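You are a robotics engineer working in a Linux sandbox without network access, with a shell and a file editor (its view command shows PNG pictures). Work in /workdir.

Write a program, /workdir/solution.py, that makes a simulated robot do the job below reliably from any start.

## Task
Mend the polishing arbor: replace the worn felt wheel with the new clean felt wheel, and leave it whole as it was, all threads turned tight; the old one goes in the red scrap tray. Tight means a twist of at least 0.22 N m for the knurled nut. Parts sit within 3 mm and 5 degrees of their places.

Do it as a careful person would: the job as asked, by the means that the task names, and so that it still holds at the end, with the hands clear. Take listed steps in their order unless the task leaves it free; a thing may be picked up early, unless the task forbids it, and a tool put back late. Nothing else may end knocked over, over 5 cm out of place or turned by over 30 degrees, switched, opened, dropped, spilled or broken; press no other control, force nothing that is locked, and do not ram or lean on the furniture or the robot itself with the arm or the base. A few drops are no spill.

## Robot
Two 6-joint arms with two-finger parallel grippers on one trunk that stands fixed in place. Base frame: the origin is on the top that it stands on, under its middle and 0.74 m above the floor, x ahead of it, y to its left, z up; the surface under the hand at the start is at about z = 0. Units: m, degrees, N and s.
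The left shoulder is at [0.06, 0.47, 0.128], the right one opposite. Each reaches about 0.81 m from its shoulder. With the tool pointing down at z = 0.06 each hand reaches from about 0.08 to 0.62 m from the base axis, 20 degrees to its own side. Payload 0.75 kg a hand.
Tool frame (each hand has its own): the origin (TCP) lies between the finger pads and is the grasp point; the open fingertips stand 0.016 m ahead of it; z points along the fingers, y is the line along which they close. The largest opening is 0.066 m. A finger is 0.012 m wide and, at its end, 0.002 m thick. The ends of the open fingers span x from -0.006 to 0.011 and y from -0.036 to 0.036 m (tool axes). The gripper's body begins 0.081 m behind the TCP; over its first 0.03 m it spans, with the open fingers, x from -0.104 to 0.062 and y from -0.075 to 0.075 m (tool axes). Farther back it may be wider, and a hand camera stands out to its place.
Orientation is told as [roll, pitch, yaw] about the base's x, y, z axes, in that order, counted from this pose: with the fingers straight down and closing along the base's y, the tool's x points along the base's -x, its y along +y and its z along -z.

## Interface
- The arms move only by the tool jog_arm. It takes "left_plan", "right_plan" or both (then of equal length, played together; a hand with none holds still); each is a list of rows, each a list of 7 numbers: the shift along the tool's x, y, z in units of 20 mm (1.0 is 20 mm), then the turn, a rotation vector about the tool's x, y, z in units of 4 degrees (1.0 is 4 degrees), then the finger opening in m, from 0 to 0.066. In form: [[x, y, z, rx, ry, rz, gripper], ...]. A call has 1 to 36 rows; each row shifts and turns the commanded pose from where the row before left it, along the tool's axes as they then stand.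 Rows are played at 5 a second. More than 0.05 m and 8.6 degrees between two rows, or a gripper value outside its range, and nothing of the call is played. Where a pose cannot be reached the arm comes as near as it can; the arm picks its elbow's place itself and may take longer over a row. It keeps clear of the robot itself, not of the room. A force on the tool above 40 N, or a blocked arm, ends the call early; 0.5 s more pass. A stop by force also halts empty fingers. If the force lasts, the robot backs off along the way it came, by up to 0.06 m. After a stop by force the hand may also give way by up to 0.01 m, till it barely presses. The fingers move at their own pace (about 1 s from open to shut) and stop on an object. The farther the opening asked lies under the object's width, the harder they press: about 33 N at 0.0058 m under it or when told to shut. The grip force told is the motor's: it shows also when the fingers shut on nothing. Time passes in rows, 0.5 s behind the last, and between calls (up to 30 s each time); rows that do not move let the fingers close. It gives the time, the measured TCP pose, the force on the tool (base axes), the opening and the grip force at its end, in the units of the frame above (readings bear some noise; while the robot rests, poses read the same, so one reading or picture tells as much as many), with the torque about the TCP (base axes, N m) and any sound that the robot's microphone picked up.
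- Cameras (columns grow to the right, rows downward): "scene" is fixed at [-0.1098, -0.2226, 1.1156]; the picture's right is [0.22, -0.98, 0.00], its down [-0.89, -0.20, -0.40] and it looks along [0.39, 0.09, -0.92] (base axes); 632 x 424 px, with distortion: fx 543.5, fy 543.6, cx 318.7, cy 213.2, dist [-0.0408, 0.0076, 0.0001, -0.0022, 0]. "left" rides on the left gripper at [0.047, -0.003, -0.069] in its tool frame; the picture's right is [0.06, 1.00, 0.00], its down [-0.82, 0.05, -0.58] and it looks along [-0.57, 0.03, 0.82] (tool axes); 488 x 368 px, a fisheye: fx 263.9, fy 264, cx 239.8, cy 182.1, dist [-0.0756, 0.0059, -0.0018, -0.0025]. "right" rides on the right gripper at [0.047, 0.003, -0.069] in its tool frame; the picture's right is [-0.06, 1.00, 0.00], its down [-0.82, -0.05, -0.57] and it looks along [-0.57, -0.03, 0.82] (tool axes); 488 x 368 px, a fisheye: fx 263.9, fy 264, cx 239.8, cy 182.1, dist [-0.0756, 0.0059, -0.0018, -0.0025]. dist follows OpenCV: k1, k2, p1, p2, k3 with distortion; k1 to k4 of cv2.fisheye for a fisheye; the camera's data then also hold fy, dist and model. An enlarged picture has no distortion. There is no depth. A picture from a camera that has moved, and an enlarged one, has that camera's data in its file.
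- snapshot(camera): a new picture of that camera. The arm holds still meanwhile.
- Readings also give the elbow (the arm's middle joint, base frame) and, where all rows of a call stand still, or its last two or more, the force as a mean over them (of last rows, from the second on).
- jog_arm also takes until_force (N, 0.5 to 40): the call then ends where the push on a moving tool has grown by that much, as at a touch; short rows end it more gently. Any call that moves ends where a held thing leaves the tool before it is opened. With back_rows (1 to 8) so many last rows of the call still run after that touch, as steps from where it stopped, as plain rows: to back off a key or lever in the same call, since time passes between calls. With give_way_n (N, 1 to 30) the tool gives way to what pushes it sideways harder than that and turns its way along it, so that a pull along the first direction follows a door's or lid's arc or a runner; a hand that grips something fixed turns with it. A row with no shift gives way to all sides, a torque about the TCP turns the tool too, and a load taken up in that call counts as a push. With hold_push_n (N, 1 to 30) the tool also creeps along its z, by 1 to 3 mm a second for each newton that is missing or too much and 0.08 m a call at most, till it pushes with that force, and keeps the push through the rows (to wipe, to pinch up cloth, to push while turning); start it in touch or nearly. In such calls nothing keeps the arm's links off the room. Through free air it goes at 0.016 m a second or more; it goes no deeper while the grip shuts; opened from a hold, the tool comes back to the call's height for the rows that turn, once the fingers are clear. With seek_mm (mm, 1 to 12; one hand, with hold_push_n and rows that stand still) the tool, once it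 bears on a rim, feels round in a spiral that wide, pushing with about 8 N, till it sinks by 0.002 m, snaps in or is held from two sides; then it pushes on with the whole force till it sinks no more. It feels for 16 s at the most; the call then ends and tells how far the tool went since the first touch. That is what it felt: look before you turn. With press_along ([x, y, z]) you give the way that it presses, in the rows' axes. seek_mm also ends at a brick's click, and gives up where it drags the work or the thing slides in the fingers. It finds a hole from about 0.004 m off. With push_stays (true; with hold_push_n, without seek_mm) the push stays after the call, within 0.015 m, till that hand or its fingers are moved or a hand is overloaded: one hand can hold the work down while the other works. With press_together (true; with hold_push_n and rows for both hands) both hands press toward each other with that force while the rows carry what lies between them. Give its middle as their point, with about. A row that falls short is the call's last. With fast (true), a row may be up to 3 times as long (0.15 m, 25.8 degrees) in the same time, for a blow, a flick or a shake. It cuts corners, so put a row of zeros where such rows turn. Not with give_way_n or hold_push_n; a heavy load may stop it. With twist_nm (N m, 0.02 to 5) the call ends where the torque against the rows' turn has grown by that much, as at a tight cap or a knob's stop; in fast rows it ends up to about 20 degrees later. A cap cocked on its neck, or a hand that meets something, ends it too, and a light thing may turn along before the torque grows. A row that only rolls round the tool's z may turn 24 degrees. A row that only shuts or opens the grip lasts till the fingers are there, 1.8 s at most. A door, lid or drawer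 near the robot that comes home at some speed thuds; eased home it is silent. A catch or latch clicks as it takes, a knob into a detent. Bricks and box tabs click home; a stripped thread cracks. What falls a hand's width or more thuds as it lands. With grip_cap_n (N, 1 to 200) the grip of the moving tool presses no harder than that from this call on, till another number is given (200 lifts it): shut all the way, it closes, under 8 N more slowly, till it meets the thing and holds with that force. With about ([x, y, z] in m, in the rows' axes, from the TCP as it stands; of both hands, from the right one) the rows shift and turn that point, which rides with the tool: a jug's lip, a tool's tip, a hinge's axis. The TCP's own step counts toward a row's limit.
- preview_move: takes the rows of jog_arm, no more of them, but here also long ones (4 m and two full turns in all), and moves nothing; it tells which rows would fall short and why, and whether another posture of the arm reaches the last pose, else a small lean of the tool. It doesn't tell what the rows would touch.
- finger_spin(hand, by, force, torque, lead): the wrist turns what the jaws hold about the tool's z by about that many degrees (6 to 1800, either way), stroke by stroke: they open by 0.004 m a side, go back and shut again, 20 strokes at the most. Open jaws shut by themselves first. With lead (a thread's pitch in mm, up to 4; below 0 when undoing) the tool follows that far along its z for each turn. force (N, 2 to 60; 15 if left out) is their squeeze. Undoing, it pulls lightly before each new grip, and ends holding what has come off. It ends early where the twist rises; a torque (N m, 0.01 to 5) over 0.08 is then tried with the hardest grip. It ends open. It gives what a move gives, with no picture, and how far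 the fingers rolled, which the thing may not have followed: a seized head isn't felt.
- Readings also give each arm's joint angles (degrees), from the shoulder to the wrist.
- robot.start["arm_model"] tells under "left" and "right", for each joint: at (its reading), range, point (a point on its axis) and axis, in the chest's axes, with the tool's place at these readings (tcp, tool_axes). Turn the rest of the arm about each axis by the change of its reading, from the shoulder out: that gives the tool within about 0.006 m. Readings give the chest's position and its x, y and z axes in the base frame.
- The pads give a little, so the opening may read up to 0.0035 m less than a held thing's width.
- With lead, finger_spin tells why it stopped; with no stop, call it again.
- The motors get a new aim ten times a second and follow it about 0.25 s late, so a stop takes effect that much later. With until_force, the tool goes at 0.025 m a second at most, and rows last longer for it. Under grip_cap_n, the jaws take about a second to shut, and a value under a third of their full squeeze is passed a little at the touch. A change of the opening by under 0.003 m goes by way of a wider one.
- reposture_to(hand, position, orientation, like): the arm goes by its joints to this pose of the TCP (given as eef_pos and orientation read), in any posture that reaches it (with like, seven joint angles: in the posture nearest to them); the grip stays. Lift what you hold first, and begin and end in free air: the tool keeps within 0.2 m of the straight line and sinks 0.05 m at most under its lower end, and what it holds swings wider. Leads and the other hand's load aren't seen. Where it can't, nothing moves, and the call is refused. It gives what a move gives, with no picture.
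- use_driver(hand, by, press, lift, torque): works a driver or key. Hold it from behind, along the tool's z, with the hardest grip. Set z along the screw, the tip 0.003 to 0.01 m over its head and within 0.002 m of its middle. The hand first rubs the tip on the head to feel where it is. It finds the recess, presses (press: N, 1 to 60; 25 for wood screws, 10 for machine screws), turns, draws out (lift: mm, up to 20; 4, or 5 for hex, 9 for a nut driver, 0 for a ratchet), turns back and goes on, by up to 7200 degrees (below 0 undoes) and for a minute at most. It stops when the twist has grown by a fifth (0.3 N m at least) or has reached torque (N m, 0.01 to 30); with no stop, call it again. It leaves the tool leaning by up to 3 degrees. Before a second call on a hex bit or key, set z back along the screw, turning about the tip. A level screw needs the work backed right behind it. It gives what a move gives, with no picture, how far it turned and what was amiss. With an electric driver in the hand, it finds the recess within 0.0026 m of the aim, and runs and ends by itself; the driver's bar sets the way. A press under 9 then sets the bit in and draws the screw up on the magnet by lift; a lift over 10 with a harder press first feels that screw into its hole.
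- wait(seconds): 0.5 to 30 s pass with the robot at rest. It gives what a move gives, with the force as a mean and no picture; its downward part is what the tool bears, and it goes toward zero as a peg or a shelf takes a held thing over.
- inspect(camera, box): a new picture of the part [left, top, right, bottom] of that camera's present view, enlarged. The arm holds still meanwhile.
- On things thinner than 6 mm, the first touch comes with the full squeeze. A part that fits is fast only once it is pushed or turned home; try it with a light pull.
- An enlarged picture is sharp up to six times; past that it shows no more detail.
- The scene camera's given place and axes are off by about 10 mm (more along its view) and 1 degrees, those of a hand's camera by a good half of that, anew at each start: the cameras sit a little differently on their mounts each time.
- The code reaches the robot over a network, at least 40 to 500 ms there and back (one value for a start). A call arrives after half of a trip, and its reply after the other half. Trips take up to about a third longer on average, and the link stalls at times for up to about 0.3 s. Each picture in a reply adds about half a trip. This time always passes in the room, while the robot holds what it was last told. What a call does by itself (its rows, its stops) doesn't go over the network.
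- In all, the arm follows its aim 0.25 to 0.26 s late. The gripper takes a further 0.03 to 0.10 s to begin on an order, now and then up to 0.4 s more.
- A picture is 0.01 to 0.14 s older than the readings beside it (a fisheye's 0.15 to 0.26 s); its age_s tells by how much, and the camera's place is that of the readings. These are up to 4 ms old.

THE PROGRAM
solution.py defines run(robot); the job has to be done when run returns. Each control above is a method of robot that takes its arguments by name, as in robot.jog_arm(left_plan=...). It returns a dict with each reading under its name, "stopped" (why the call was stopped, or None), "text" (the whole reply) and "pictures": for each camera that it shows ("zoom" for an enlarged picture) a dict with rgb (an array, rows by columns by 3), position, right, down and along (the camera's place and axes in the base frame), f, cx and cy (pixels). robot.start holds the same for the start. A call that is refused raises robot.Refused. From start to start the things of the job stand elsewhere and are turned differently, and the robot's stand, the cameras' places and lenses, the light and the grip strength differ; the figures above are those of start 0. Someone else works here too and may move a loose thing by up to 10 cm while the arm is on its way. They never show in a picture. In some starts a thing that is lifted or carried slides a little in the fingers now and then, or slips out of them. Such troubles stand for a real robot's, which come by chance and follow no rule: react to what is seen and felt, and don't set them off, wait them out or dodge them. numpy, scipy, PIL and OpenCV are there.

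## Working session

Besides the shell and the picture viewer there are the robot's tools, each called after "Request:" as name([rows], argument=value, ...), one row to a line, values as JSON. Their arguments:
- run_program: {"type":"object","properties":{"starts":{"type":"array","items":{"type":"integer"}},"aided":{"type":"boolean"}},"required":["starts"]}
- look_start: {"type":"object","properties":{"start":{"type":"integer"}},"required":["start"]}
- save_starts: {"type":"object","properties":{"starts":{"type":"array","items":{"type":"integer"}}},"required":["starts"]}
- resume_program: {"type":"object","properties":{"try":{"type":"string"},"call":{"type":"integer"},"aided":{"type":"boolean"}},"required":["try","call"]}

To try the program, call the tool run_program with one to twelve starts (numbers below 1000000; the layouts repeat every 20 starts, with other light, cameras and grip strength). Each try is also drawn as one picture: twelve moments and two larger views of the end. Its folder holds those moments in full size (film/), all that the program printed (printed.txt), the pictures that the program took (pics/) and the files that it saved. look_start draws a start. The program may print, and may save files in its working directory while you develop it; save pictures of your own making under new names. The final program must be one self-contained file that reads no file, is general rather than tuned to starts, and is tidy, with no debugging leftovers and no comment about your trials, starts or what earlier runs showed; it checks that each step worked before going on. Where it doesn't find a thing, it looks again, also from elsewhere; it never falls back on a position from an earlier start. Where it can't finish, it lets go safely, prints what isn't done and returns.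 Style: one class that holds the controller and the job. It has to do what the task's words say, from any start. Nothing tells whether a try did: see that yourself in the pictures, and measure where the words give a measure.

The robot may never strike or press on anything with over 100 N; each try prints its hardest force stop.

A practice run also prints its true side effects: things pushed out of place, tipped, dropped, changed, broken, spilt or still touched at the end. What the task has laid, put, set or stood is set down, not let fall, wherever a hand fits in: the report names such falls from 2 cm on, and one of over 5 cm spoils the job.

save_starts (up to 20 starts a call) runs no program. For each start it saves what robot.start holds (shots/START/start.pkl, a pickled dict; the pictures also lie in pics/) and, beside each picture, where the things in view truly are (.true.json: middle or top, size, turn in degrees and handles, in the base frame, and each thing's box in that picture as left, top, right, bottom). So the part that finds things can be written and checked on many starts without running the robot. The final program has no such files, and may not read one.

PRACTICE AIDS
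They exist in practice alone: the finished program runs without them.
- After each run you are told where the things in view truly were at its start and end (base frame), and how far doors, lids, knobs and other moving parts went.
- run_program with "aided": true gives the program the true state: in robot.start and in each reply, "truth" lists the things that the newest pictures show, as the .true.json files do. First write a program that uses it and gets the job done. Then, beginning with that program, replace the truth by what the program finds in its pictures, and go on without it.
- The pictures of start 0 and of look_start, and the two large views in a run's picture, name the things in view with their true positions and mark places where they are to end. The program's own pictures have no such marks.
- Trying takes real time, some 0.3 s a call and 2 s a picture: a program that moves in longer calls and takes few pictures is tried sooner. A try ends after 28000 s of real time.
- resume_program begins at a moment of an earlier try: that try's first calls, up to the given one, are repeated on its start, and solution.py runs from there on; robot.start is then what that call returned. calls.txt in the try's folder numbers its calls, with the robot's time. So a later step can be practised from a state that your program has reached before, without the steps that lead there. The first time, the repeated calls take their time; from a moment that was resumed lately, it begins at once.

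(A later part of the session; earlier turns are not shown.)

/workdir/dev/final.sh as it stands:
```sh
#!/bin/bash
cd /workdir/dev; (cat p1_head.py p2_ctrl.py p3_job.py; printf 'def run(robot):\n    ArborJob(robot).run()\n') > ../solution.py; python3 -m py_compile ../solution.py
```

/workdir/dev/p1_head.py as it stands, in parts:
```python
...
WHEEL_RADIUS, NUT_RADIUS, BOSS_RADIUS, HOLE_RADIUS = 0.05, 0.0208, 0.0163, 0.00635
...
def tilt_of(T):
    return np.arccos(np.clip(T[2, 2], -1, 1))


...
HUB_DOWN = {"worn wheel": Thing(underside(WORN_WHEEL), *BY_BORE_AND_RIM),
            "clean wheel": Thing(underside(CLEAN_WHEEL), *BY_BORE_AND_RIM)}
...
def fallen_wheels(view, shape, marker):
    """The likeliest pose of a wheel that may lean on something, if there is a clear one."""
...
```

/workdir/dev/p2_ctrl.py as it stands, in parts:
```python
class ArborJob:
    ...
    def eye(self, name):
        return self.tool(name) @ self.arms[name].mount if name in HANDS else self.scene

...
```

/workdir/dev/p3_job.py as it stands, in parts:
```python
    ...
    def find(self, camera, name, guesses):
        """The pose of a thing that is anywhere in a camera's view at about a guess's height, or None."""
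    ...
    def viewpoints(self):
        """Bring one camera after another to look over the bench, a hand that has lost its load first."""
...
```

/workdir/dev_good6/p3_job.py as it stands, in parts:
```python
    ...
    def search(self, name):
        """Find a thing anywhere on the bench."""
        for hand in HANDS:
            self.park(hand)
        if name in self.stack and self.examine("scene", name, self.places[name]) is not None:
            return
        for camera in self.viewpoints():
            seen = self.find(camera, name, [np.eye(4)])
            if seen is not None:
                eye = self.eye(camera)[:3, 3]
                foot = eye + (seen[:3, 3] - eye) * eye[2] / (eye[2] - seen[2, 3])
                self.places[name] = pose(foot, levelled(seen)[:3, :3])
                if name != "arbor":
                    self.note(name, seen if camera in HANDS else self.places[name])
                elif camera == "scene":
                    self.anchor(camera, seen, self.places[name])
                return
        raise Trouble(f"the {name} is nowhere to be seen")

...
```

```bash
cd /workdir; sed -n 1,400p dev/p3_job.py
```

```text
    # ------------------------------------------------------------ getting about

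    def facing(self, hand, position, lean=0.0):
        return tool_axes(self.bearing(hand, position)[0], lean)

    def suits(self, hand, T, margin=0.0):
        """Whether the hand can work at this pose and rise from it, clear of the arbor and the trunk."""
        ahead, aside, _ = T[:3, 2] @ yawed(self.bearing(hand, T[:3, 3])[0])
        if ahead > 0.51 and abs(aside) < 0.15:  # the tool would be in line with the forearm
            return False
        posts = apply(inv(T), [self.places["arbor"][:3, 3] + 0.085 * UP, 0.1 * UP, 0.2 * UP])
        gaps = norm(posts - np.clip(posts, *BODY), axis=1) - [0.06, 0.04, 0.04]
        return gaps.min() > -margin and self.stretch(hand, raised(T, 0.07)) < REACH + margin

    def room(self, name, T):
        """How far the hand, open at this pose, keeps from what is around a thing."""
        place = self.places.get(name, T)[:3, 3]
        tips = apply(T, [[0.002, y, TIP] for y in (-0.038, 0.038)])
        # What stands behind the work may slope up from just beyond the thing.
        front = np.r_[tips, apply(T, [[BODY[0][0], y, -0.081] for y in (BODY[0][1], BODY[1][1])])]
        foot = max(self.places["arbor"][0, 3] + 0.09, place[0] + NUT_RADIUS)
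        gaps = list(foot + 0.7 * front[:, 2] - front[:, 0])
        for other in self.places.keys() - {name} if name not in self.stack else []:
            for part in placed(self.thing(other).shape, self.places[other]):
                if part.points[:, 2].max() > tips[:, 2].min() - 0.002:
                    hull = cv2.convexHull(part.points[:, :2].astype(np.float32))
                    inside, *depths = (cv2.pointPolygonTest(hull, p[:2], True) for p in (place, *tips))
                    gaps += [depth if other == "tray" and inside > 0 else -depth for depth in depths]
        return min(gaps)

    def posture(self, position, poses, merit=lambda hand, axes: ROOM):
        """The hand and its most upright axes at a position for which all of poses(hand, axes) suit.

        Of these it takes the first whose merit reaches ROOM, or else the one that comes nearest.
        """
        options, hands = [], sorted(HANDS, key=lambda hand: self.bearing(hand, position)[1])
        for margin in (0, 0.012):
            for lean, swing, hand in product(LEANS, SWINGS, hands):
                axes = yawed(swing) @ self.facing(hand, position, lean)
                if all(self.suits(hand, T, margin) for T in poses(hand, axes)):
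                    options.append((merit(hand, axes), hand, axes))
                    if options[-1][0] >= ROOM:
                        break
            if options:
                return max(options, key=lambda option: option[0])[1:]
        raise Trouble("the work is out of reach")

    def travel(self, hand, goal):
        """Go to a pose, by way of a height at which the hand and its load clear the work."""
        here, stations = self.tool(hand), [goal]
        if norm((goal - here)[:2, 3]) > 0.02 or norm(difference(goal, here)[3:]) > rad(15):
            stations[:0] = [raised(T, CLEAR - T[2, 3]) for T in (here, goal) if T[2, 3] < CLEAR - 0.005]
        for T in stations:
            if self.move(hand, T):
                self.knocks += 1
                raise (Setback if self.knocks < 4 else Trouble)("the hand was stopped on its way")

    def park(self, hand, place=PARKING):
        shoulder, (heading, distance, swing) = self.arms[hand].points[1], place
        inwards = -np.sign(shoulder[1])
        position = shoulder * [1, 1, 0] + yawed(inwards * heading) @ [distance, 0, 0.24]
        if norm(position - self.tool(hand)[:3, 3]) > 0.03:
            self.travel(hand, pose(position, yawed(inwards * swing) @ self.facing(hand, position)))

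    def roll(self, hand, angle, rise=0.0, step=rad(22), **options):
        """Turn the upright tool anticlockwise about its own axis, rising as it goes."""
        start, count = self.arms[hand].command, max(1, int(np.ceil(abs(angle) / step - 1e-6)))
        return self.play(hand, [start @ pose(-UP * rise * k / count, yawed(-angle * k / count))
                                for k in range(1, count + 1)], **options)

    def wrist_roll(self, hand):
        T = self.reading(hand)
        return wrap(yaw_of(T[:3, :3] @ DOWN) - self.bearing(hand, T[:3, 3])[0])

    # ------------------------------------------------------------ finding things

    def thing(self, name):
        """A thing's description, the way up that it is; the arbor's is put together from what is on it."""
        if name != "arbor":
            return (HUB_DOWN if name in self.hub_down else THINGS)[name]
        if not self.stack:
            return Thing(SPINDLE + PLATE, "plate")
        shape = [] if "nut" in self.stack else [STUD]
        for part in sorted(self.stack, key=self.stack.get, reverse=True):
            shape += placed(THINGS[part].shape, pose(UP * self.stack[part]))
        return Thing(shape + PLATE, "hub")

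    def note(self, name, T):
        """Keep where a loose thing is, or with None that it has been taken up."""
        self.stack.pop(name, None)
        self.places.pop(name, None)
        if T is not None:
            self.places[name] = T
            if norm((T - self.places["arbor"])[:2, 3]) < 0.008 and not askew(T):
                self.stack[name] = FLANGE_TOP if abs(T[2, 3] - FLANGE_TOP) < 0.004 else T[2, 3]

    def look_past(self, camera, name, points=None):
        """A picture for finding a thing, in which whatever else the hand holds is masked out."""
        view = self.look(camera, points)
        arm = self.arms.get(camera)
        if arm and arm.held is not None and arm.load != name:
            held = placed(self.thing(arm.load).shape, self.tool(camera) @ arm.held)
            view.hidden |= cover(view, [part.points for part in held], 5)
        return view

    def examine(self, camera, name, guess, slack=(0.02, 0.1, 0.1)):
        """The pose of a thing that is close to where it is expected, or None."""
        shape, upturned = self.thing(name).shape, UPTURNED_NUT
        if name == "nut" and askew(guess):  # it takes on the colour of what it mirrors
            shape, upturned = (recoloured(side, grey="unpainted") for side in (shape, upturned))
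            slack = 0.02, 0.3, 0.1
        if name in self.hub_down:  # dark felt that fills the picture is exposed lighter
            shape = recoloured(shape, dark="grey")
        view = self.look_past(camera, name, apply(guess, points_of(shape)))
        result = register(view, shape, guess, slack)
        if name.endswith("wheel") and convincing(view, result):
            result = fit(view, HUB_HOLES + shape, turned_to_holes(view, result.pose), 6, slack)
        if name == "nut" and camera in HANDS:
            other = best_of(register(view, upturned, T, slack)
                            for T in (guess, result.pose @ pose(UP * (NUT_HEIGHT - KNURL))))
            if convincing(view, other):
                self.upturned, result = True, other
            elif convincing(view, result):
                self.upturned = False
        return result.pose if convincing(view, result) else None

    def could_hold_nut(self, points, propped=False):
        """Which of these points are by another thing or, unless propped, on the open bench."""
        wood = self.bench.colours["wood"]
        pixels = np.clip(project(self.bench, points * [1, 1, 0]), 0, np.array(wood.shape[::-1]) - 1)
        before = wood[tuple(pixels.astype(int).T[::-1])] | (points[:, 0] < self.places["arbor"][0, 3])
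        possible = before & (points[:, 0] > -0.15) & (points[:, 2] < 0.04) & (not propped)
        for name in self.places.keys() - {"nut"}:
            place = self.places[name][:3, 3]
            for part in self.thing(name).shape:
                possible |= ((norm((points - place)[:, :2], axis=1) < abs(part.points[:, :2]).max() + 0.025)
                             & (points[:, 2] < place[2] + part.points[:, 2].max() + 0.03))
        return possible

    def find(self, camera, name, guesses):
        """The pose of a thing that is anywhere in a camera's view at about a guess's height, or None."""
        shape, marker = self.thing(name)[:2]
        view = self.look_past(camera, name)
        reach, slack = (12, (0.02, 0.02, 0.5)) if camera == "scene" else (30, (0.02, 0.1, 0.5))
        yaws = rad([0, 45, 90, 135] if name in ("arbor", "tray") else [0])
        possible = self.could_hold_nut if name == "nut" else lambda points: True

        def leads():
            for guess in [] if name in self.hub_down else guesses:
                for start in candidates(view, shape, guess, marker, possible):
                    rough = best_of(fit(view, shape, start @ pose(axes=yawed(yaw)), reach, slack, True)
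                                    for yaw in yaws)
                    if rough.fill > 0.3 and rough.score > 0.2:
                        yield rough.pose, guess[2, 3]
            if name == "nut" and camera in HANDS:
                yield from ((T, T[2, 3]) for T in stray_nuts(view, possible))
            if name.endswith("wheel"):
                yield from ((T, WHEEL_RADIUS * np.sin(tilt_of(T))) for T in fallen_wheels(view, shape, marker))

        for T, height in leads():
            seen = self.examine(camera, name, T, slack)
            if seen is not None and abs(seen[2, 3] - height) < (0.06 if camera == "scene" else 0.03):
                return seen
        return None

    def observe(self, hand, name, guesses=None):
        """Look from a hand: at a loose thing to learn its place, at the arbor to learn the hand's error."""
        guesses = guesses or [self.places[name]]
        for guess in guesses:
            seen = self.examine(hand, name, guess)
            if seen is not None:
                break
        else:
            seen = self.find(hand, name, guesses)
        if seen is None:
            return False
        if name == "arbor":
            known = self.places[name]
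            reversed_ = abs(yaw_of(seen[:3, :3] @ known[:3, :3].T)) > np.pi / 2
            self.anchor(hand, seen @ pose(axes=yawed(np.pi * reversed_)), known)
        else:
            self.note(name, seen)
        return True

    def viewpoints(self):
        """Bring one camera after another to look over the bench, a hand that has lost its load first."""
        yield "scene"
        for hand in sorted(HANDS, key=lambda hand: self.arms[hand].load is None):
            for place in LOOKOUTS:
                self.park(hand, place)
                yield hand
            self.park(hand)
        yield "scene"

    def search(self, name):
        """Find a thing anywhere on the bench."""
        for hand in HANDS:
            self.park(hand)
        if name in self.stack and self.examine("scene", name, self.places[name]) is not None:
            return
        for camera, _ in ((camera, side) for camera in self.viewpoints() for side in range(1 + (name in HUB_DOWN))):
            seen = self.find(camera, name, [np.eye(4)])
            if seen is not None:
                eye = self.eye(camera)[:3, 3]
                foot = eye + (seen[:3, 3] - eye) * eye[2] / (eye[2] - seen[2, 3])
                self.places[name] = pose(foot, levelled(seen)[:3, :3])
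                if name != "arbor":
                    self.note(name, seen if camera in HANDS else self.places[name])
                elif camera == "scene":
                    self.anchor(camera, seen, self.places[name])
                return
            self.hub_down ^= {name} & HUB_DOWN.keys()  # a wheel may lie the other way up
        raise Trouble(f"the {name} is nowhere to be seen")

    def locate(self, hand):
        """See where the thing is that the fingers have just let go of, or lost."""
        name, arbor, here = self.arms[hand].load, self.places["arbor"], self.tool(hand)
        guesses = [self.places[name]] if name in self.places else []
        if norm((here - arbor)[:2, 3]) < 0.1:
            guesses += [raised(arbor, height) for height in self.thing(name).perches]
        guesses.append(pose(here[:3, 3] * [1, 1, 0]))
        if not self.observe(hand, name, guesses):
            self.move(hand, raised(here, 0.04))
            if not self.observe(hand, name, guesses):
                self.search(name)
        self.arms[hand].load = None

    def free_spots(self, hand):
        """Bare places on the bench for a hand's load, clear of the work and in easy reach, the best first."""
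        arbor, load, lean = self.places["arbor"][:3, 3], self.arms[hand].load, self.placing_lean(hand)
        keep_off = [(np.zeros(3), 0.2), (arbor, 0.22)] + [(T[:3, 3], 0.18) for T in self.places.values()]
        sizes = {name: abs(points_of(self.thing(name).shape)[:, :2]).max() for name in (load, *self.places)}
        taker, spots = self.nut_hand() if load == "nut" else hand, []
        for x, y in product(np.arange(0.04, arbor[0] + 0.03, 0.02), np.arange(-0.4, 0.41, 0.02)):
            p = np.array([x, y, 0])
            if (0.26 + 0.08 * np.sin(lean) < self.bearing(hand, p)[1] < 0.45
                    and all(norm(p[:2] - q) > 0.025 for q in self.bad_spots)):
                handy = self.in_the_open(hand, load, pose(p), 0.01)
                crowding = max(max(room - norm((p - q)[:2]), 0) for q, room in keep_off)
                overlap = max(0, *(sizes[load] + sizes[name] + 0.01 - norm(p[:2] - T[:2, 3])
                                   for name, T in self.places.items()))
                too_far = max(self.bearing(taker, p)[1] - 0.6, 0)
                merit = (5 * handy + bareness(self.bench, p) - 10 * crowding - 300 * overlap - 20 * too_far
                         - norm(p - arbor))
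                spots.append((self.suits(hand, self.placing_pose(hand, p), 0.01), merit, x, y))
        spots.sort(reverse=True)
        return [np.array([x, y, 0]) for suitable, _, x, y in spots if suitable == spots[0][0]]

    # ------------------------------------------------------------ handling

    def grasp_pose(self, name, axes, T=None):
        """The tool's pose for holding a thing that stands at T; axes are for one that stands level."""
        T = self.places[name] if T is None else T
        if name == "nut" and askew(T):  # it is taken about its knurl, and stays askew in the fingers
            T = pose(apply(T, UP * (KNURL / 2 if self.upturned else NUT_HEIGHT - KNURL / 2)) - 0.012 * UP)
        tips = np.array([[-0.003, 0, TIP], [0.009, 0, TIP]]) @ axes.T
        pad = axes @ self.thing(name).centre
        return (pose(T[:3, 3], T[:3, :3] @ levelled(T)[:3, :3].T)
                @ pose([-pad[0], -pad[1], self.thing(name).floor - tips[:, 2].min()], axes))

    def grasp_merit(self, name, axes):
        """The fingers' room at a grasp, less a penalty if they would not close across the thing."""
        T = self.grasp_pose(name, axes)
        return min(self.room(name, T), ROOM) - 0.1 * max(abs(T[:3, 1] @ self.places[name][:3, 2]) - 0.1, 0)

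    def in_the_open(self, hand, name, T, spare=0.0):
        """Whether a hand can take a thing that stands at T from straight above, with room to spare."""
        above = self.grasp_pose(name, self.facing(hand, T[:3, 3]), T)
        return (norm((T - self.places["tray"])[:2, 3]) > 0.1 and self.suits(hand, above, 0.01 - spare)
                and self.room(name, above) >= ROOM + spare)

    def placing_lean(self, hand):
        """The lean, within what the hand can do, at which its load lies flattest."""
        x, _, z = self.arms[hand].held[:3, 2]
        return np.clip(wrap(np.arctan2(-x, -z) - rad(15), np.pi) + rad(15), rad(-15), LEANS[-1])

    def placing_pose(self, hand, position):
        """The tool's pose for standing its load at a position, swung round as far as it has to be."""
        arm, poses = self.arms[hand], []
        for swing in SWINGS:
            axes = yawed(swing) @ self.facing(hand, position, self.placing_lean(hand))
            points = apply(arm.held, points_of(self.thing(arm.load).shape)) @ axes.T
            poses.append(pose(position - np.r_[points[:, :2].mean(axis=0), points[:, 2].min()], axes))
        return next((T for T in poses if self.suits(hand, T, 0.01)), poses[0])

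    def approach(self, hand, name, goal, heights):
        """Come down on goal(), a pose by a thing, looking at the thing from each of these heights."""
        self.park(OTHER[hand])
        stage = 0
        for _ in range(10):
            aim = goal()
            for extra in (0, 0.04):
                self.travel(hand, raised(aim, heights[stage] + extra))
                if self.observe(hand, name):
                    stage = stage + 1 if norm((goal() - aim)[:3, 3]) < 0.02 else 0
                    break
            else:
                if name == "arbor":
                    self.arms[hand].error = np.zeros(6)
                    raise Setback("the hand's camera does not show the arbor")
                self.search(name)
                stage = 0
            if stage == len(heights):
                return
        raise Setback(f"the hand could not be brought to the {name}")

    def take_hold(self, hand, name):
        arm = self.arms[hand]
        arm.load = name
        if abs(self.grip(hand, 0) - self.thing(name).width) > 0.004:
            raise Setback(f"the fingers did not shut on the {name}")
        arm.held = inv(self.tool(hand)) @ self.places[name]

    def check_hold(self, hand):
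        """See how the load really sits in the fingers.  Returns whether it could be made out."""
        arm = self.arms[hand]
        seen = self.examine(hand, arm.load, self.tool(hand) @ arm.held)
        if seen is not None:
            arm.held = inv(self.tool(hand)) @ seen
        return seen is not None

    def pick(self, hand, name, axes):
        """Take a thing up, with the tool in axes()."""
        thing, merit = self.thing(name), self.grasp_merit(name, axes())

        def goal():
            T = self.grasp_pose(name, axes())
            if not self.suits(hand, T, 0.015) or self.grasp_merit(name, axes()) < merit - 0.008:
                raise Setback(f"the {name} has to be taken another way")
            return T

        self.grip(hand, min(thing.opening, OPEN if merit > 0.6 * ROOM else thing.width + 0.014))
        last = 0.02 if name in self.hub_down else 0  # a finger that enters the bore hides it
        self.approach(hand, name, goal, (0.07, 0.03, last))
        grasp = goal()
        if any(self.settle(hand, raised(grasp, height)) for height in np.arange(last, -0.001, -0.005)):
            raise Setback(f"the fingers do not get round the {name}")
        self.take_hold(hand, name)
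        self.note(name, None)
        if self.move(hand, raised(grasp, 0.07), 0.035, free=False):
            raise Setback(f"the {name} does not lift")

    def take_up(self, name, favoured=None):
        """Take a thing up in the way that gets at it best.  Returns the hand that has it."""
        hand, axes = self.posture(
            self.places[name][:3, 3], lambda _, axes: [self.grasp_pose(name, axes)],
            lambda hand, axes: self.grasp_merit(name, axes) - 0.003 * (favoured == OTHER[hand]))
        self.pick(hand, name, lambda: axes)
        return hand

    def hand_over(self, name):
        """Right a wheel that lies hub down: one hand holds it out sideways, the other takes the hub."""
        giver = self.take_up(name)
        taker, upright = OTHER[giver], THINGS[name]
        level = {hand: tool_axes(-np.sign(arm.points[1, 1]) * np.pi / 2, np.pi / 2)
                 for hand, arm in self.arms.items()}

        def before_hub(distance):
            return pose(apply(wheel, UP * (upright.floor + TIP + distance)),
                        turn(np.cross(wheel[:3, 2], level[taker][:, 2])) @ level[taker])

        self.park(giver)
        self.travel(giver, pose(MEETING, level[giver]))
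        wheel = self.tool(giver) @ self.arms[giver].held @ FLIP
        self.grip(taker, OPEN)
        try:
            for distance in (0.1, 0.05, 0.02, 0.02, 0):
                self.settle(taker, before_hub(distance), 0.002, 0.1)
                view = self.look(taker)
                view.camera = inv(wheel) @ view.camera  # as if the wheel stood on the bench
                fits = [register(view, HELD_OUT_WHEEL, T, (0.02, 0.1, 0.1))
                        for T in candidates(view, HELD_OUT_WHEEL, np.eye(4), "hub")]
                if not fits or not convincing(view, best_of(fits)):
                    raise Setback(f"the {name} cannot be made out in the other hand")
                wheel = wheel @ best_of(fits).pose
            self.settle(taker, before_hub(0), 0.001)
            if abs(self.grip(taker, 0) - upright.width) > 0.004:
                raise Setback(f"the other hand does not get hold of the {name}")
        except Setback:
            self.grip(taker, OPEN)
            self.move(taker, before_hub(0.1))
            self.park(taker)
            raise
        self.arms[taker].load, self.arms[taker].held = name, inv(self.tool(taker)) @ wheel
        self.let_go(giver)
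        self.arms[giver].load = None
        self.hub_down.remove(name)
        self.move(giver, self.tool(giver) @ pose(-0.06 * UP))
        self.park(giver)
        self.park(taker)
        self.put_aside(taker)

    def lower(self, hand, goal, push, clearance=0.008):
        """Come down in steps towards a pose, until the load bears with this force or stalls.

        Down to clearance over that pose, the load is taken to touch nothing.
        """
        heights = [(self.tool(hand) - goal)[2, 3]]
        for height in np.arange(heights[0] - 0.003, -0.025, -0.003):
            stopped = self.move(hand, raised(goal, height), free=height > clearance)
```

```bash
cd /workdir; sed -n 401,770p dev/p3_job.py
```

```text
            heights.append((self.tool(hand) - goal)[2, 3])
            stalled = len(heights) > 3 and heights[-3] - heights[-1] < 0.0012
            if stopped or self.push(hand) > (5 if stalled else push):
                return
        raise Setback("nothing bears the load")

    def let_go(self, hand):
        """Stop pressing, and open the fingers."""
        self.arms[hand].held = None
        self.move(hand, self.tool(hand), free=False)
        self.grip(hand, self.thing(self.arms[hand].load).opening)

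    def release(self, hand):
        """Let go, lift the fingers clear and look where the thing is."""
        self.let_go(hand)
        self.move(hand, raised(self.tool(hand), 0.04), 0.06)
        self.locate(hand)

    def set_down(self, hand, position):
        """Stand the load at a position, letting go only once it bears."""
        arm = self.arms[hand]
        self.check_hold(hand)
        goal = self.placing_pose(hand, position)
        self.travel(hand, raised(goal, 0.015))
        self.lower(hand, goal, 9)
        self.note(arm.load, self.tool(hand) @ arm.held)
        self.release(hand)

    def put_aside(self, hand, spots=None):
        """Set the load down on a bare place on the bench, or the barest that there is."""
        spots, seen = spots or self.free_spots(hand), []
        while spots and len(seen) < 4 and max(seen, default=[0])[0] < 0.8:
            spot = spots[0]
            self.travel(hand, raised(self.placing_pose(hand, spot), 0.07))
            seen.append((bareness(self.look_past(hand, "bench"), spot, doubt=1), *spot))
            spots = [p for p in spots if norm(p - spot) > 0.1]
        self.set_down(hand, np.array(max(seen)[1:]))

    # ------------------------------------------------------------ the nut

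    def nut_hand(self):
        return min(HANDS, key=lambda hand: self.bearing(hand, self.places["arbor"][:3, 3])[1])

    def rise(self):
        """How far over its seat the nut is on the stud."""
        return self.stack["nut"] - NUT_SEAT

    def over_nut(self, hand, roll, T=None):
        """The upright tool's pose for holding the nut at T, with the wrist at this roll."""
        position = (self.places["nut"] if T is None else T)[:3, 3]
        return pose(position + UP * (THINGS["nut"].floor + TIP), yawed(roll) @ self.facing(hand, position))

    def grip_nut(self, hand, roll):
        """Open, wind the wrist to this roll, and grip the nut on the stud."""
        self.arms[hand].held = None
        self.grip(hand, 0.055)
        self.roll(hand, roll - self.wrist_roll(hand))
        self.observe(hand, "nut")
        if "nut" not in self.stack:
            raise Setback("the nut has come off the stud")
        self.settle(hand, self.over_nut(hand, self.wrist_roll(hand)), 0.0008)
        self.take_hold(hand, "nut")

    def turn_nut(self, hand, way, lift=0.0, **options):
        """One stroke up (1) or down (-1) the thread.  Returns why it stopped early, if it did."""
        travel = np.clip(way * LEAD, -max(self.rise(), 0), LEAD)
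        stopped = self.roll(hand, way * STROKE, travel + lift, **options)
        self.note("nut", raised(self.places["nut"], 0 if stopped else travel))
        return stopped

    def lifts_off(self, hand):
        """Try the nut with a light pull."""
        here = self.tool(hand)
        for height in (0.008, 0.012, 0.016):
            self.move(hand, raised(here, height), free=False)
            if self.push(hand) < -13:
                break
            if (self.tool(hand) - here)[2, 3] > 0.005:
                self.note("nut", None)
                return True
        self.move(hand, here, free=False)
        return False

    def unscrew_nut(self, hand):
        """Turn the nut up the thread, stroke by stroke, and lift it off."""
        self.approach(hand, "arbor", lambda: self.over_nut(hand, 0), (0.03, 0))
        for _ in range(14):
            self.grip_nut(hand, -STROKE / 2)
            ending = self.rise() + LEAD > THREAD - 0.002
            self.turn_nut(hand, 1, 0.004 * ending)
            if ending and self.lifts_off(hand):
                self.move(hand, raised(self.tool(hand), 0.025), 0.05)
                self.roll(hand, -self.wrist_roll(hand))
                return
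        raise Trouble("the nut does not come off")

    def turn_over(self, hand):
        """Right the upturned nut: stand it on its rim with a lean of the hand, then tip it over."""
        def astray():
            return norm((self.places["nut"][:3, 3] - spot)[:2]) > 0.04 or askew(self.places["nut"])

        def grasp():
            if astray():
                raise Setback("the nut does not lie as it was put")
            return self.grasp_pose("nut", tool_axes(np.pi, rad(-36)))

        # The leaning hand needs the open bench between the shoulder and the trunk.
        spot, leant = self.arms[hand].points[1] * [0, 0.45, 0], tool_axes(np.pi, rad(50))
        if astray():
            self.put_aside(self.take_up("nut", hand), [spot])
        self.approach(hand, "nut", grasp, (0.05, 0.02, 0))
        start, middle = grasp(), self.places["nut"][:3, 3] + NUT_RADIUS * UP
        end = pose(middle - leant @ PAD, leant)
        self.settle(hand, start)
        self.take_hold(hand, "nut")
        self.move(hand, raised(start, 0.015), 0.035, free=False)
        self.move(hand, raised(end, 0.01))
        self.lower(hand, end, 7)
        self.let_go(hand)

        behind, beyond = (pose(middle * [1, 1, 0] + [x, 0, TIP + 0.028], tool_axes(np.pi))
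                          for x in (-0.04, 0.015))
        self.move(hand, raised(behind, 0.03))
        self.grip(hand, NUT_RADIUS)
        self.move(hand, behind, 0.06)
        self.move(hand, beyond, 0.03, free=False)
        self.release(hand)

    def start_nut(self, hand):
        """Bring the nut to the stud and turn it until the thread holds it."""
        arm, top = self.arms[hand], raised(self.places["arbor"], NUT_SEAT + THREAD)
        self.pick(hand, "nut", lambda: self.facing(hand, self.places["nut"][:3, 3]))
        if self.upturned:
            raise Setback("the nut is upside down")
        self.approach(hand, "arbor", lambda: self.over_nut(hand, 0, top), (0.035,))
        for _ in range(3):
            self.roll(hand, STROKE / 2 - self.wrist_roll(hand))
            goal = self.over_nut(hand, STROKE / 2, top)
            self.approach(hand, "arbor", lambda: goal, (0.015,))
            if (not self.check_hold(hand) or norm(arm.held[:2, 3]) > 0.003
                    or tilt_of(DOWN @ arm.held[:3, :3]) > rad(2.5)):
                raise Setback("the nut does not sit square in the fingers")
            goal[:3, 3] += (top - goal @ arm.held)[:3, 3]
            self.settle(hand, raised(goal, 0.006), 0.0004)
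            self.lower(hand, goal, 12)
            self.note("nut", top)
            self.turn_nut(hand, -1, step=rad(8), twist_nm=0.15)
            self.move(hand, self.tool(hand), free=False)
            if not self.lifts_off(hand):
                return
            self.move(hand, raised(goal, 0.015), 0.05)
        raise Setback("the thread does not take")

    def tighten_nut(self, hand):
        """Run the nut down to the wheel, then turn it home, feeling the twist beyond the wrist's drag."""
        drags = []
        for _ in range(14):
            self.grip_nut(hand, STROKE / 2)
            if not self.turn_nut(hand, -1, step=rad(8), twist_nm=0.15):
                drags.append(self.twist(hand))
                continue
            self.observe(hand, "nut")
            if self.rise() > 0.0025:
                self.release(hand)
                self.unscrew_nut(hand)
                raise Setback("the nut binds before it is home")
            drag, twists = np.median(drags) if len(drags) > 2 else 0.08, []
            while len(twists) < 24 and max(twists, default=0) < FIRM:
                self.roll(hand, rad(-1.5))
                twists.append(self.twist(hand) - drag)
            if max(twists) > TIGHT:
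                self.release(hand)
                return
        raise Trouble("the nut does not get tight")

    # ------------------------------------------------------------ the job

    def survey(self):
        """Calibrate the hand cameras and find the arbor, the clean wheel and the tray."""
        for hand in HANDS:
            self.park(hand)
        for hand in HANDS:
            for place in (PARKING, *LOOKOUTS):
                self.park(hand, place)
                if self.calibrate(hand):
                    break
            else:
                raise Trouble(f"the {hand} camera does not show its fingers")
            self.park(hand)
        for name in ("arbor", "clean wheel", "tray"):
            self.search(name)
        for hand in HANDS:
            self.park(hand)
        self.bench = self.look("scene")

        # A hand knows better than the scene camera where the work is as a whole.
        over = self.places["arbor"][:3, 3] + 0.15 * UP
        hand, axes = self.posture(over, lambda _, axes: [pose(over, axes)])
        self.approach(hand, "arbor", lambda: pose(over, axes), (0.07,))
        shift = pose(-self.arms[hand].error[:3] * [1, 1, 0])
        self.arms[hand].error[:2] = 0
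        self.scene = self.bench.camera = shift @ self.scene
        self.places = {name: shift @ T for name, T in self.places.items()}
        self.places |= {name: raised(self.places["arbor"], height) for name, height in self.stack.items()}

    def remove_nut(self, takers=HANDS):
        """Leave the nut flat on the open bench, where one of these hands can take it from straight above."""
        hand = self.nut_hand()
        if "nut" in self.stack:
            self.unscrew_nut(hand)
            self.put_aside(hand)
        for _ in range(4):
            T = self.places["nut"]
            if T[2, 3] < 0.007 and not askew(T) and any(self.in_the_open(h, "nut", T) for h in takers):
                return
            self.bad_spots.append(T[:2, 3])
            self.put_aside(self.take_up("nut", hand))
        raise Setback("the nut does not lie in the open")

    def scrap_worn_wheel(self):
        """Note from the worn wheel's holes how the pins stand, lift it off and set it in the tray."""
        name = "worn wheel"

        def poses(hand, axes):
            wheel, tray = self.places[name][:3, 3], self.places["tray"][:3, 3]
            swing = yawed(self.bearing(hand, tray)[0] - self.bearing(hand, wheel)[0])
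            return [self.grasp_pose(name, axes), self.grasp_pose(name, swing @ axes, pose(tray))]

        def in_tray():
            T = self.placing_pose(hand, self.places["tray"][:3, 3] * [1, 1, 0])
            if not self.suits(hand, T, 0.02):
                raise Setback("the tray has to be reached another way")
            return T

        hand, axes = self.posture(self.places[name][:3, 3], poses)
        if self.seat is None:
            above = self.grasp_pose(name, axes)
            self.approach(hand, "arbor", lambda: above, (0.07, 0.03))
            if not self.observe(hand, name):
                raise Setback("the worn wheel's pin holes do not show")
            self.seat = levelled(self.places[name])
            self.seat[:3, 3] = self.places["arbor"][:3, 3] + FLANGE_TOP * UP
        self.pick(hand, name, lambda: axes)
        self.check_hold(hand)
        self.approach(hand, "tray", in_tray, (0.06,))
        self.set_down(hand, self.places["tray"][:3, 3] * [1, 1, 0] + 0.004 * UP)
        T = inv(levelled(self.places["tray"])) @ self.places[name]
        if abs(T[:2, 3]).max() > 0.036 or T[2, 3] > 0.018 or askew(T):
            raise Setback("the worn wheel does not lie in the tray")

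    def wheel_axes(self, hand, axes):
        """How to hold the clean wheel so that its holes meet the pins once the tool is in these axes."""
        wheel = self.places["clean wheel"]
        heading, yaw = self.bearing(hand, wheel[:3, 3])[0], yaw_of(axes @ DOWN)
        wanted = yaw + yaw_of(wheel[:3, :3] @ self.seat[:3, :3].T)
        return yawed(heading + wrap(wanted - heading, np.pi) - yaw) @ axes

    def slide_on(self, hand, seat):
        """Lower the wheel down the spindle; ease it where it binds, and turn it to find the pins."""
        arm, goal, height = self.arms[hand], seat, 0.061
        wiggles = list(rad([2.5, -2.5, 5, -5, 7.5, -7.5]))
        self.settle(hand, raised(goal, height) @ inv(arm.held), 0.0004)
        for _ in range(14):
            self.lower(hand, goal @ inv(arm.held), 13, SHAFT_HEIGHT + 0.002)
            self.check_hold(hand)
            wheel = self.tool(hand) @ arm.held
            before, height = height, (wheel - seat)[2, 3]
            if height < 0.003:
                return
            if tilt_of(wheel) > rad(4.5):  # it is wedged, and has to come off again
                break
            if height < PIN_HEIGHT + 0.003 and before - height < 0.002:
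                if not wiggles:
                    break
                goal = seat @ pose(axes=yawed(wiggles.pop(0)))
            back = 0.012 if height > SHAFT_HEIGHT - 0.004 else 0.003
            self.move(hand, raised(goal, height + back) @ inv(arm.held), free=False)
        self.move(hand, raised(self.tool(hand), 0.075 - height), 0.035, free=False)
        raise Setback("the clean wheel does not go down on the flange")

    def mount_clean_wheel(self):
        """Take the clean wheel so that its holes meet the pins, and slide it down to the flange."""
        name = "clean wheel"
        if name in self.hub_down:
            self.hand_over(name)
        if self.places[name][2, 3] > 0.03 or norm(self.places[name][:2, 3]) < 0.14:
            self.put_aside(self.take_up(name))  # it is perched on something, or too near the trunk
        hand, axes = self.posture(self.seat[:3, 3], lambda hand, axes: [
            self.grasp_pose(name, axes, self.seat), self.grasp_pose(name, self.wheel_axes(hand, axes))])
        arm, planned = self.arms[hand], self.grasp_pose(name, axes, self.seat)

        # The wheel will hide the spindle, so the hand's error there is taken beforehand.
        self.approach(hand, "arbor", lambda: planned, (0.075, 0.06))
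        self.pick(hand, name, lambda: self.wheel_axes(hand, axes))
        self.check_hold(hand)
        self.travel(hand, raised(planned, 0.075))
        if not self.check_hold(hand):
            raise Setback("the clean wheel cannot be made out in the fingers")
        seat = min((self.seat @ pose(axes=yawed(angle)) for angle in (0, np.pi)),
                   key=lambda T: norm(difference(T @ inv(arm.held), planned)))
        self.slide_on(hand, seat)
        self.note(name, self.tool(hand) @ arm.held)
        self.release(hand)
        if self.stack.get(name) != FLANGE_TOP:
            raise Setback("the clean wheel does not lie on the flange")

    def fit_nut(self):
        """Start the nut on the stud, unless the thread already holds it, and tighten it."""
        hand = self.nut_hand()
        if "nut" in self.stack and self.rise() < THREAD - 0.002:
            self.approach(hand, "arbor", lambda: self.over_nut(hand, 0), (0.03, 0))
        else:
            self.remove_nut([hand])
            if self.upturned:
                self.turn_over(hand)
                self.remove_nut([hand])
            self.start_nut(hand)
        self.tighten_nut(hand)
        if "nut" not in self.stack or self.rise() > 0.0025:
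            raise Setback("the nut is not home")

    def recover(self):
        """Empty the hands after a setback, and find out where what they handled is now."""
        for hand, arm in self.arms.items():
            if arm.held is not None and arm.load not in self.places:
                self.put_aside(hand)
            elif arm.load:
                self.release(hand)

    def withdraw(self, hand):
        """Take a hand away from the work, and set down there whatever it still holds."""
        self.park(hand)
        if self.arms[hand].held is not None:
            self.set_down(hand, self.tool(hand)[:3, 3] * [1, 1, 0])
            self.park(hand)

    def attempt(self, step, tries=10):
        """Carry out a step, and begin it again after each setback."""
        for count in range(tries):
            try:
                if count:
                    self.recover()
                return step()
            except Setback as setback:
                print(f"Setback: {setback}.")
        raise Trouble("there were too many setbacks")

    def run(self):
        """Do the job, say how far it got, and leave the hands empty and clear of the work."""
        to_do = {"find the parts": self.survey,
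                 "take off the nut": self.remove_nut,
                 "put the worn wheel in the tray": self.scrap_worn_wheel,
                 "mount the clean wheel": self.mount_clean_wheel,
                 "put on the nut and tighten it": self.fit_nut}
        try:
            for name in list(to_do):
                self.attempt(to_do[name])
                del to_do[name]
            print("Done: the clean wheel is on, its nut is tight, and the worn wheel is in the tray.")
        except Exception as trouble:  # whatever the trouble is, the hands still have to be cleared
            print(f"Stopped: {trouble}. Not done: {'; '.join(to_do)}.")
        for ending in (self.recover, lambda: self.withdraw("left"), lambda: self.withdraw("right")):
            try:
                self.attempt(ending, 2)
            except Exception as trouble:
                print(f"While clearing the hands: {trouble}.")
```

```bash
cd /workdir; mkdir -p dev_good7; cp dev/p1_head.py dev/p2_ctrl.py dev/p3_job.py dev_good7/; cd dev; cat ed.py; python3 - <<'EOF'
p='/workdir/dev/p3_job.py'
s=open(p).read()
def sub(a,b):
    global s
    assert s.count(a)==1,(s.count(a),a)
    s=s.replace(a,b)
sub('''                yield from ((T, WHEEL_RADIUS * np.sin(tilt_of(T))) for T in fallen_wheels(view, shape, marker))
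''','''                for T in fallen_wheels(view, shape, marker):
                    yield T, WHEEL_RADIUS * np.sin(tilt_of(T))
''')
sub('''    def observe(self, hand, name, guesses=None):
''','''    def find_on_bench(self, camera, name):
        """The pose of a thing that lies on the bench in a camera's view, a wheel either way up, or None."""
        for _ in range(2 if name in HUB_DOWN else 1):
            seen = self.find(camera, name, [np.eye(4)])
            if seen is not None:
                return seen
            self.hub_down ^= {name} & HUB_DOWN.keys()
        return None

    def observe(self, hand, name, guesses=None):
''')
sub('''        for camera, _ in ((camera, side) for camera in self.viewpoints() for side in range(1 + (name in HUB_DOWN))):
            seen = self.find(camera, name, [np.eye(4)])
''','''        for camera in self.viewpoints():
            seen = self.find_on_bench(camera, name)
''')
sub('''            self.hub_down ^= {name} & HUB_DOWN.keys()  # a wheel may lie the other way up
''','')
open(p,'w').write(s)
EOF
awk 'length>110 {print FILENAME": "FNR": "$0}' p*.py; ./final.sh; cd ..; python3 -m pyflakes solution.py 2>&1 | head; tail -5 solution.py; grep -n "open(\|pickle\|truth\|print(" solution.py; wc solution.py
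```

```text
def sub(p,pairs):
    s=open(p).read()
    for a,b in pairs:
        assert s.count(a)==1,(s.count(a),a)
        s=s.replace(a,b)
    open(p,'w').write(s)
def between(p,a,b):
    s=open(p).read(); i=s.index(a); return s[i:s.index(b,i)] if b else s[i:]
P1,P2,P3=('/workdir/dev/'+x for x in ('p1_head.py','p2_ctrl.py','p3_job.py'))
python3.13: No module named pyflakes
                print(f"While clearing the hands: {trouble}.")


def run(robot):
    ArborJob(robot).run()
997:                handy = self.in_the_open(hand, load, pose(p), 0.01)
1025:    def in_the_open(self, hand, name, T, spare=0.0):
1373:            if T[2, 3] < 0.007 and not askew(T) and any(self.in_the_open(h, "nut", T) for h in takers):
1504:                print(f"Setback: {setback}.")
1518:            print("Done: the clean wheel is on, its nut is tight, and the worn wheel is in the tray.")
1520:            print(f"Stopped: {trouble}. Not done: {'; '.join(to_do)}.")
1525:                print(f"While clearing the hands: {trouble}.")
 1529  9086 76524 solution.py
```

Request:
run_program(starts=[500,501,502,503,504,505,506,507,508,509,510,511])

```text
start 500: the program ran to its end; ended at 579 s after 366 calls; force stops 0; side effects: none; picture: runs/071_start500/film.png
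truly, at the start (base frame, m): clean felt wheel middle [0.128, 0.16, 0.022], turned -9.0 degrees; knurled nut middle [0.305, 0.12, 0.126], turned -90.0 degrees; worn felt wheel middle [0.305, 0.12, 0.095], turned -90.0 degrees; felt scrap top [0.31, -0.11, 0.004], turned -93.0 degrees; red scrap tray middle [0.31, -0.11, 0.015], turned -93.0 degrees; leaflet middle [0.537, 0.221, 0.133], turned -86.0 degrees
truly, at the end (base frame, m): clean felt wheel middle [0.305, 0.12, 0.095], turned 90.0 degrees; knurled nut middle [0.305, 0.12, 0.126], turned 143.0 degrees; worn felt wheel middle [0.312, -0.114, 0.026], turned -102.0 degrees; felt scrap top [0.311, -0.111, 0.004], turned -93.0 degrees; leaflet middle [0.537, 0.221, 0.133], turned -86.0 degrees; red scrap tray middle [0.311, -0.111, 0.015], turned -93.0 degrees
Done: the clean wheel is on, its nut is tight, and the worn wheel is in the tray.

start 501: the program ran to its end; ended at 584 s after 413 calls; force stops 0; side effects: none; picture: runs/071_start501/film.png
truly, at the start (base frame, m): clean felt wheel middle [0.343, 0.282, 0.022], turned 26.0 degrees; knurled nut middle [0.255, 0.07, 0.126], turned -90.0 degrees; worn felt wheel middle [0.255, 0.07, 0.095], turned -90.0 degrees; felt scrap top [0.26, -0.16, 0.004], turned -93.0 degrees; leaflet middle [0.549, 0.107, 0.133], turned -89.0 degrees; red scrap tray middle [0.26, -0.16, 0.015], turned -93.0 degrees
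truly, at the end (base frame, m): clean felt wheel middle [0.255, 0.07, 0.095], turned -90.0 degrees; knurled nut middle [0.255, 0.07, 0.126], turned 141.0 degrees; worn felt wheel middle [0.262, -0.158, 0.026], turned -103.0 degrees; felt scrap top [0.261, -0.159, 0.004], turned -93.0 degrees; red scrap tray middle [0.261, -0.159, 0.015], turned -93.0 degrees; leaflet middle [0.549, 0.107, 0.133], turned -89.0 degrees
Setback: the clean wheel has to be taken another way.
Setback: the nut does not sit square in the fingers.
Done: the clean wheel is on, its nut is tight, and the worn wheel is in the tray.

start 502: the program ran to its end; ended at 563 s after 363 calls; force stops 0; side effects: none; picture: runs/071_start502/film.png
truly, at the start (base frame, m): clean felt wheel middle [0.218, 0.199, 0.022], turned -32.0 degrees; knurled nut middle [0.305, -0.03, 0.126], turned -90.0 degrees; worn felt wheel middle [0.305, -0.03, 0.095], turned -90.0 degrees; felt scrap top [0.31, -0.26, 0.004], turned -93.0 degrees; red scrap tray middle [0.31, -0.26, 0.015], turned -93.0 degrees; leaflet middle [0.578, -0.105, 0.133], turned -83.0 degrees
truly, at the end (base frame, m): clean felt wheel middle [0.305, -0.03, 0.095], turned -91.0 degrees; knurled nut middle [0.305, -0.03, 0.126], turned 145.0 degrees; worn felt wheel middle [0.311, -0.257, 0.026], turned -110.0 degrees; felt scrap top [0.311, -0.259, 0.004], turned -93.0 degrees; red scrap tray middle [0.311, -0.259, 0.015], turned -93.0 degrees; leaflet middle [0.578, -0.105, 0.133], turned -83.0 degrees
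Done: the clean wheel is on, its nut is tight, and the worn wheel is in the tray.

start 503: the program ran to its end; ended at 499 s after 374 calls; force stops 0; side effects: none; picture: runs/071_start503/film.png
truly, at the start (base frame, m): clean felt wheel middle [0.392, 0.153, 0.022], turned -141.0 degrees; knurled nut middle [0.305, 0.02, 0.126], turned -90.0 degrees; worn felt wheel middle [0.305, 0.02, 0.095], turned -90.0 degrees; felt scrap top [0.31, -0.21, 0.004], turned -93.0 degrees; red scrap tray middle [0.31, -0.21, 0.015], turned -93.0 degrees; leaflet middle [0.603, -0.027, 0.133], turned -91.0 degrees
truly, at the end (base frame, m): clean felt wheel middle [0.305, 0.02, 0.095], turned -90.0 degrees; knurled nut middle [0.305, 0.02, 0.126], turned 142.0 degrees; worn felt wheel middle [0.311, -0.208, 0.026], turned -108.0 degrees; felt scrap top [0.311, -0.209, 0.004], turned -93.0 degrees; red scrap tray middle [0.311, -0.209, 0.015], turned -93.0 degrees
Setback: the nut slipped out of the fingers.
Setback: the nut does not sit square in the fingers.
Done: the clean wheel is on, its nut is tight, and the worn wheel is in the tray.

start 504: the program ran to its end; ended at 511 s after 344 calls; force stops 0; side effects: none; picture: runs/071_start504/film.png
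truly, at the start (base frame, m): clean felt wheel middle [0.318, 0.204, 0.022], turned -82.0 degrees; knurled nut middle [0.305, 0.02, 0.126], turned -90.0 degrees; worn felt wheel middle [0.305, 0.02, 0.095], turned -90.0 degrees; felt scrap top [0.31, -0.21, 0.004], turned -93.0 degrees; red scrap tray middle [0.31, -0.21, 0.015], turned -93.0 degrees; leaflet middle [0.567, 0.08, 0.133], turned -91.0 degrees
truly, at the end (base frame, m): clean felt wheel middle [0.305, 0.02, 0.095], turned -91.0 degrees; knurled nut middle [0.305, 0.02, 0.126], turned 142.0 degrees; worn felt wheel middle [0.311, -0.206, 0.026], turned -105.0 degrees; felt scrap top [0.31, -0.21, 0.004], turned -93.0 degrees; red scrap tray middle [0.31, -0.21, 0.015], turned -93.0 degrees; leaflet middle [0.567, 0.08, 0.133], turned -91.0 degrees
Done: the clean wheel is on, its nut is tight, and the worn wheel is in the tray.

start 505: the program ran to its end; ended at 495 s after 341 calls; force stops 0; side effects: none; picture: runs/071_start505/film.png
truly, at the start (base frame, m): clean felt wheel middle [0.23, 0.154, 0.022], turned -129.0 degrees; knurled nut middle [0.205, -0.03, 0.126], turned -90.0 degrees; worn felt wheel middle [0.205, -0.03, 0.095], turned -90.0 degrees; felt scrap top [0.21, -0.26, 0.004], turned -93.0 degrees; leaflet middle [0.46, 0.096, 0.133], turned -80.0 degrees; red scrap tray middle [0.21, -0.26, 0.015], turned -93.0 degrees
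truly, at the end (base frame, m): clean felt wheel middle [0.205, -0.03, 0.095], turned -90.0 degrees; knurled nut middle [0.205, -0.03, 0.126], turned 154.0 degrees; worn felt wheel middle [0.211, -0.258, 0.026], turned -106.0 degrees; felt scrap top [0.21, -0.26, 0.004], turned -93.0 degrees; red scrap tray middle [0.21, -0.26, 0.015], turned -93.0 degrees; leaflet middle [0.46, 0.096, 0.133], turned -80.0 degrees
Done: the clean wheel is on, its nut is tight, and the worn wheel is in the tray.

start 506: the program ran to its end; ended at 570 s after 354 calls; force stops 0; side effects: none; picture: runs/071_start506/film.png
truly, at the start (base frame, m): clean felt wheel middle [0.35, 0.181, 0.022], turned 0.0 degrees; knurled nut middle [0.255, -0.03, 0.126], turned -90.0 degrees; worn felt wheel middle [0.255, -0.03, 0.095], turned -90.0 degrees; felt scrap top [0.26, -0.26, 0.004], turned -93.0 degrees; red scrap tray middle [0.26, -0.26, 0.015], turned -93.0 degrees; leaflet middle [0.542, 0.009, 0.133], turned -98.0 degrees
truly, at the end (base frame, m): clean felt wheel middle [0.255, -0.03, 0.095], turned -90.0 degrees; knurled nut middle [0.255, -0.03, 0.126], turned -102.0 degrees; worn felt wheel middle [0.261, -0.26, 0.026], turned -111.0 degrees; felt scrap top [0.26, -0.26, 0.004], turned -93.0 degrees; red scrap tray middle [0.26, -0.26, 0.015], turned -93.0 degrees
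Done: the clean wheel is on, its nut is tight, and the worn wheel is in the tray.

start 507: the program ran to its end; ended at 516 s after 388 calls; force stops 0; side effects: none; picture: runs/071_start507/film.png
truly, at the start (base frame, m): clean felt wheel middle [0.156, 0.314, 0.022], turned 44.0 degrees; knurled nut middle [0.255, 0.07, 0.126], turned -90.0 degrees; worn felt wheel middle [0.255, 0.07, 0.095], turned -90.0 degrees; felt scrap top [0.26, -0.16, 0.004], turned -93.0 degrees; leaflet middle [0.441, 0.186, 0.133], turned -94.0 degrees; red scrap tray middle [0.26, -0.16, 0.015], turned -93.0 degrees
truly, at the end (base frame, m): clean felt wheel middle [0.255, 0.07, 0.095], turned 89.0 degrees; knurled nut middle [0.255, 0.07, 0.126], turned 138.0 degrees; worn felt wheel middle [0.261, -0.158, 0.026], turned -103.0 degrees; felt scrap top [0.261, -0.159, 0.004], turned -93.0 degrees; leaflet middle [0.441, 0.186, 0.133], turned -94.0 degrees; red scrap tray middle [0.261, -0.159, 0.015], turned -93.0 degrees
Setback: the clean wheel slipped out of the fingers.
Done: the clean wheel is on, its nut is tight, and the worn wheel is in the tray.

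start 508: the program ran to its end; ended at 613 s after 347 calls; force stops 0; side effects: none; picture: runs/071_start508/film.png
truly, at the start (base frame, m): clean felt wheel middle [0.356, 0.221, 0.022], turned -49.0 degrees; knurled nut middle [0.305, 0.02, 0.126], turned -90.0 degrees; worn felt wheel middle [0.305, 0.02, 0.095], turned -90.0 degrees; felt scrap top [0.31, -0.21, 0.004], turned -93.0 degrees; red scrap tray middle [0.31, -0.21, 0.015], turned -93.0 degrees; leaflet middle [0.599, 0.102, 0.133], turned -90.0 degrees
truly, at the end (base frame, m): clean felt wheel middle [0.305, 0.02, 0.095], turned -90.0 degrees; knurled nut middle [0.305, 0.02, 0.126], turned 132.0 degrees; worn felt wheel middle [0.312, -0.21, 0.026], turned -107.0 degrees; felt scrap top [0.312, -0.208, 0.004], turned -93.0 degrees; red scrap tray middle [0.312, -0.208, 0.015], turned -93.0 degrees
Done: the clean wheel is on, its nut is tight, and the worn wheel is in the tray.

start 509: the program ran to its end; ended at 459 s after 337 calls; force stops 0; side effects: none; picture: runs/071_start509/film.png
truly, at the start (base frame, m): clean felt wheel middle [0.338, 0.172, 0.022], turned -17.0 degrees; knurled nut middle [0.305, 0.02, 0.126], turned -90.0 degrees; worn felt wheel middle [0.305, 0.02, 0.095], turned -90.0 degrees; felt scrap top [0.31, -0.21, 0.004], turned -93.0 degrees; red scrap tray middle [0.31, -0.21, 0.015], turned -93.0 degrees; leaflet middle [0.559, 0.044, 0.133], turned -87.0 degrees
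truly, at the end (base frame, m): clean felt wheel middle [0.305, 0.02, 0.095], turned -91.0 degrees; knurled nut middle [0.305, 0.02, 0.126], turned 140.0 degrees; worn felt wheel middle [0.312, -0.208, 0.026], turned -107.0 degrees; felt scrap top [0.311, -0.209, 0.004], turned -93.0 degrees; red scrap tray middle [0.311, -0.209, 0.015], turned -93.0 degrees
Done: the clean wheel is on, its nut is tight, and the worn wheel is in the tray.

start 510: the program ran to its end; ended at 529 s after 352 calls; force stops 0; side effects: none; picture: runs/071_start510/film.png
truly, at the start (base frame, m): clean felt wheel middle [0.282, 0.21, 0.022], turned 117.0 degrees; knurled nut middle [0.255, -0.03, 0.126], turned -90.0 degrees; worn felt wheel middle [0.255, -0.03, 0.095], turned -90.0 degrees; felt scrap top [0.26, -0.26, 0.004], turned -93.0 degrees; red scrap tray middle [0.26, -0.26, 0.015], turned -93.0 degrees; leaflet middle [0.555, 0.012, 0.133], turned -84.0 degrees
truly, at the end (base frame, m): clean felt wheel middle [0.255, -0.03, 0.095], turned 89.0 degrees; knurled nut middle [0.255, -0.03, 0.126], turned 153.0 degrees; worn felt wheel middle [0.262, -0.259, 0.026], turned -109.0 degrees; felt scrap top [0.261, -0.26, 0.004], turned -93.0 degrees; red scrap tray middle [0.261, -0.26, 0.015], turned -93.0 degrees
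Done: the clean wheel is on, its nut is tight, and the worn wheel is in the tray.

start 511: the program ran to its end; ended at 520 s after 381 calls; force stops 0; side effects: none; picture: runs/071_start511/film.png
truly, at the start (base frame, m): clean felt wheel middle [0.185, 0.279, 0.022], turned 171.0 degrees; knurled nut middle [0.205, 0.07, 0.126], turned -90.0 degrees; worn felt wheel middle [0.205, 0.07, 0.095], turned -90.0 degrees; felt scrap top [0.21, -0.16, 0.004], turned -93.0 degrees; leaflet middle [0.487, 0.118, 0.133], turned -93.0 degrees
truly, at the end (base frame, m): clean felt wheel middle [0.205, 0.07, 0.095], turned 90.0 degrees; knurled nut middle [0.205, 0.07, 0.126], turned 155.0 degrees; worn felt wheel middle [0.21, -0.158, 0.026], turned -101.0 degrees; felt scrap top [0.211, -0.159, 0.004], turned -93.0 degrees; red scrap tray middle [0.211, -0.159, 0.015], turned -93.0 degrees; leaflet middle [0.487, 0.118, 0.133], turned -93.0 degrees
Setback: the nut slipped out of the fingers.
Setback: the clean wheel slipped out of the fingers.
Done: the clean wheel is on, its nut is tight, and the worn wheel is in the tray.
```

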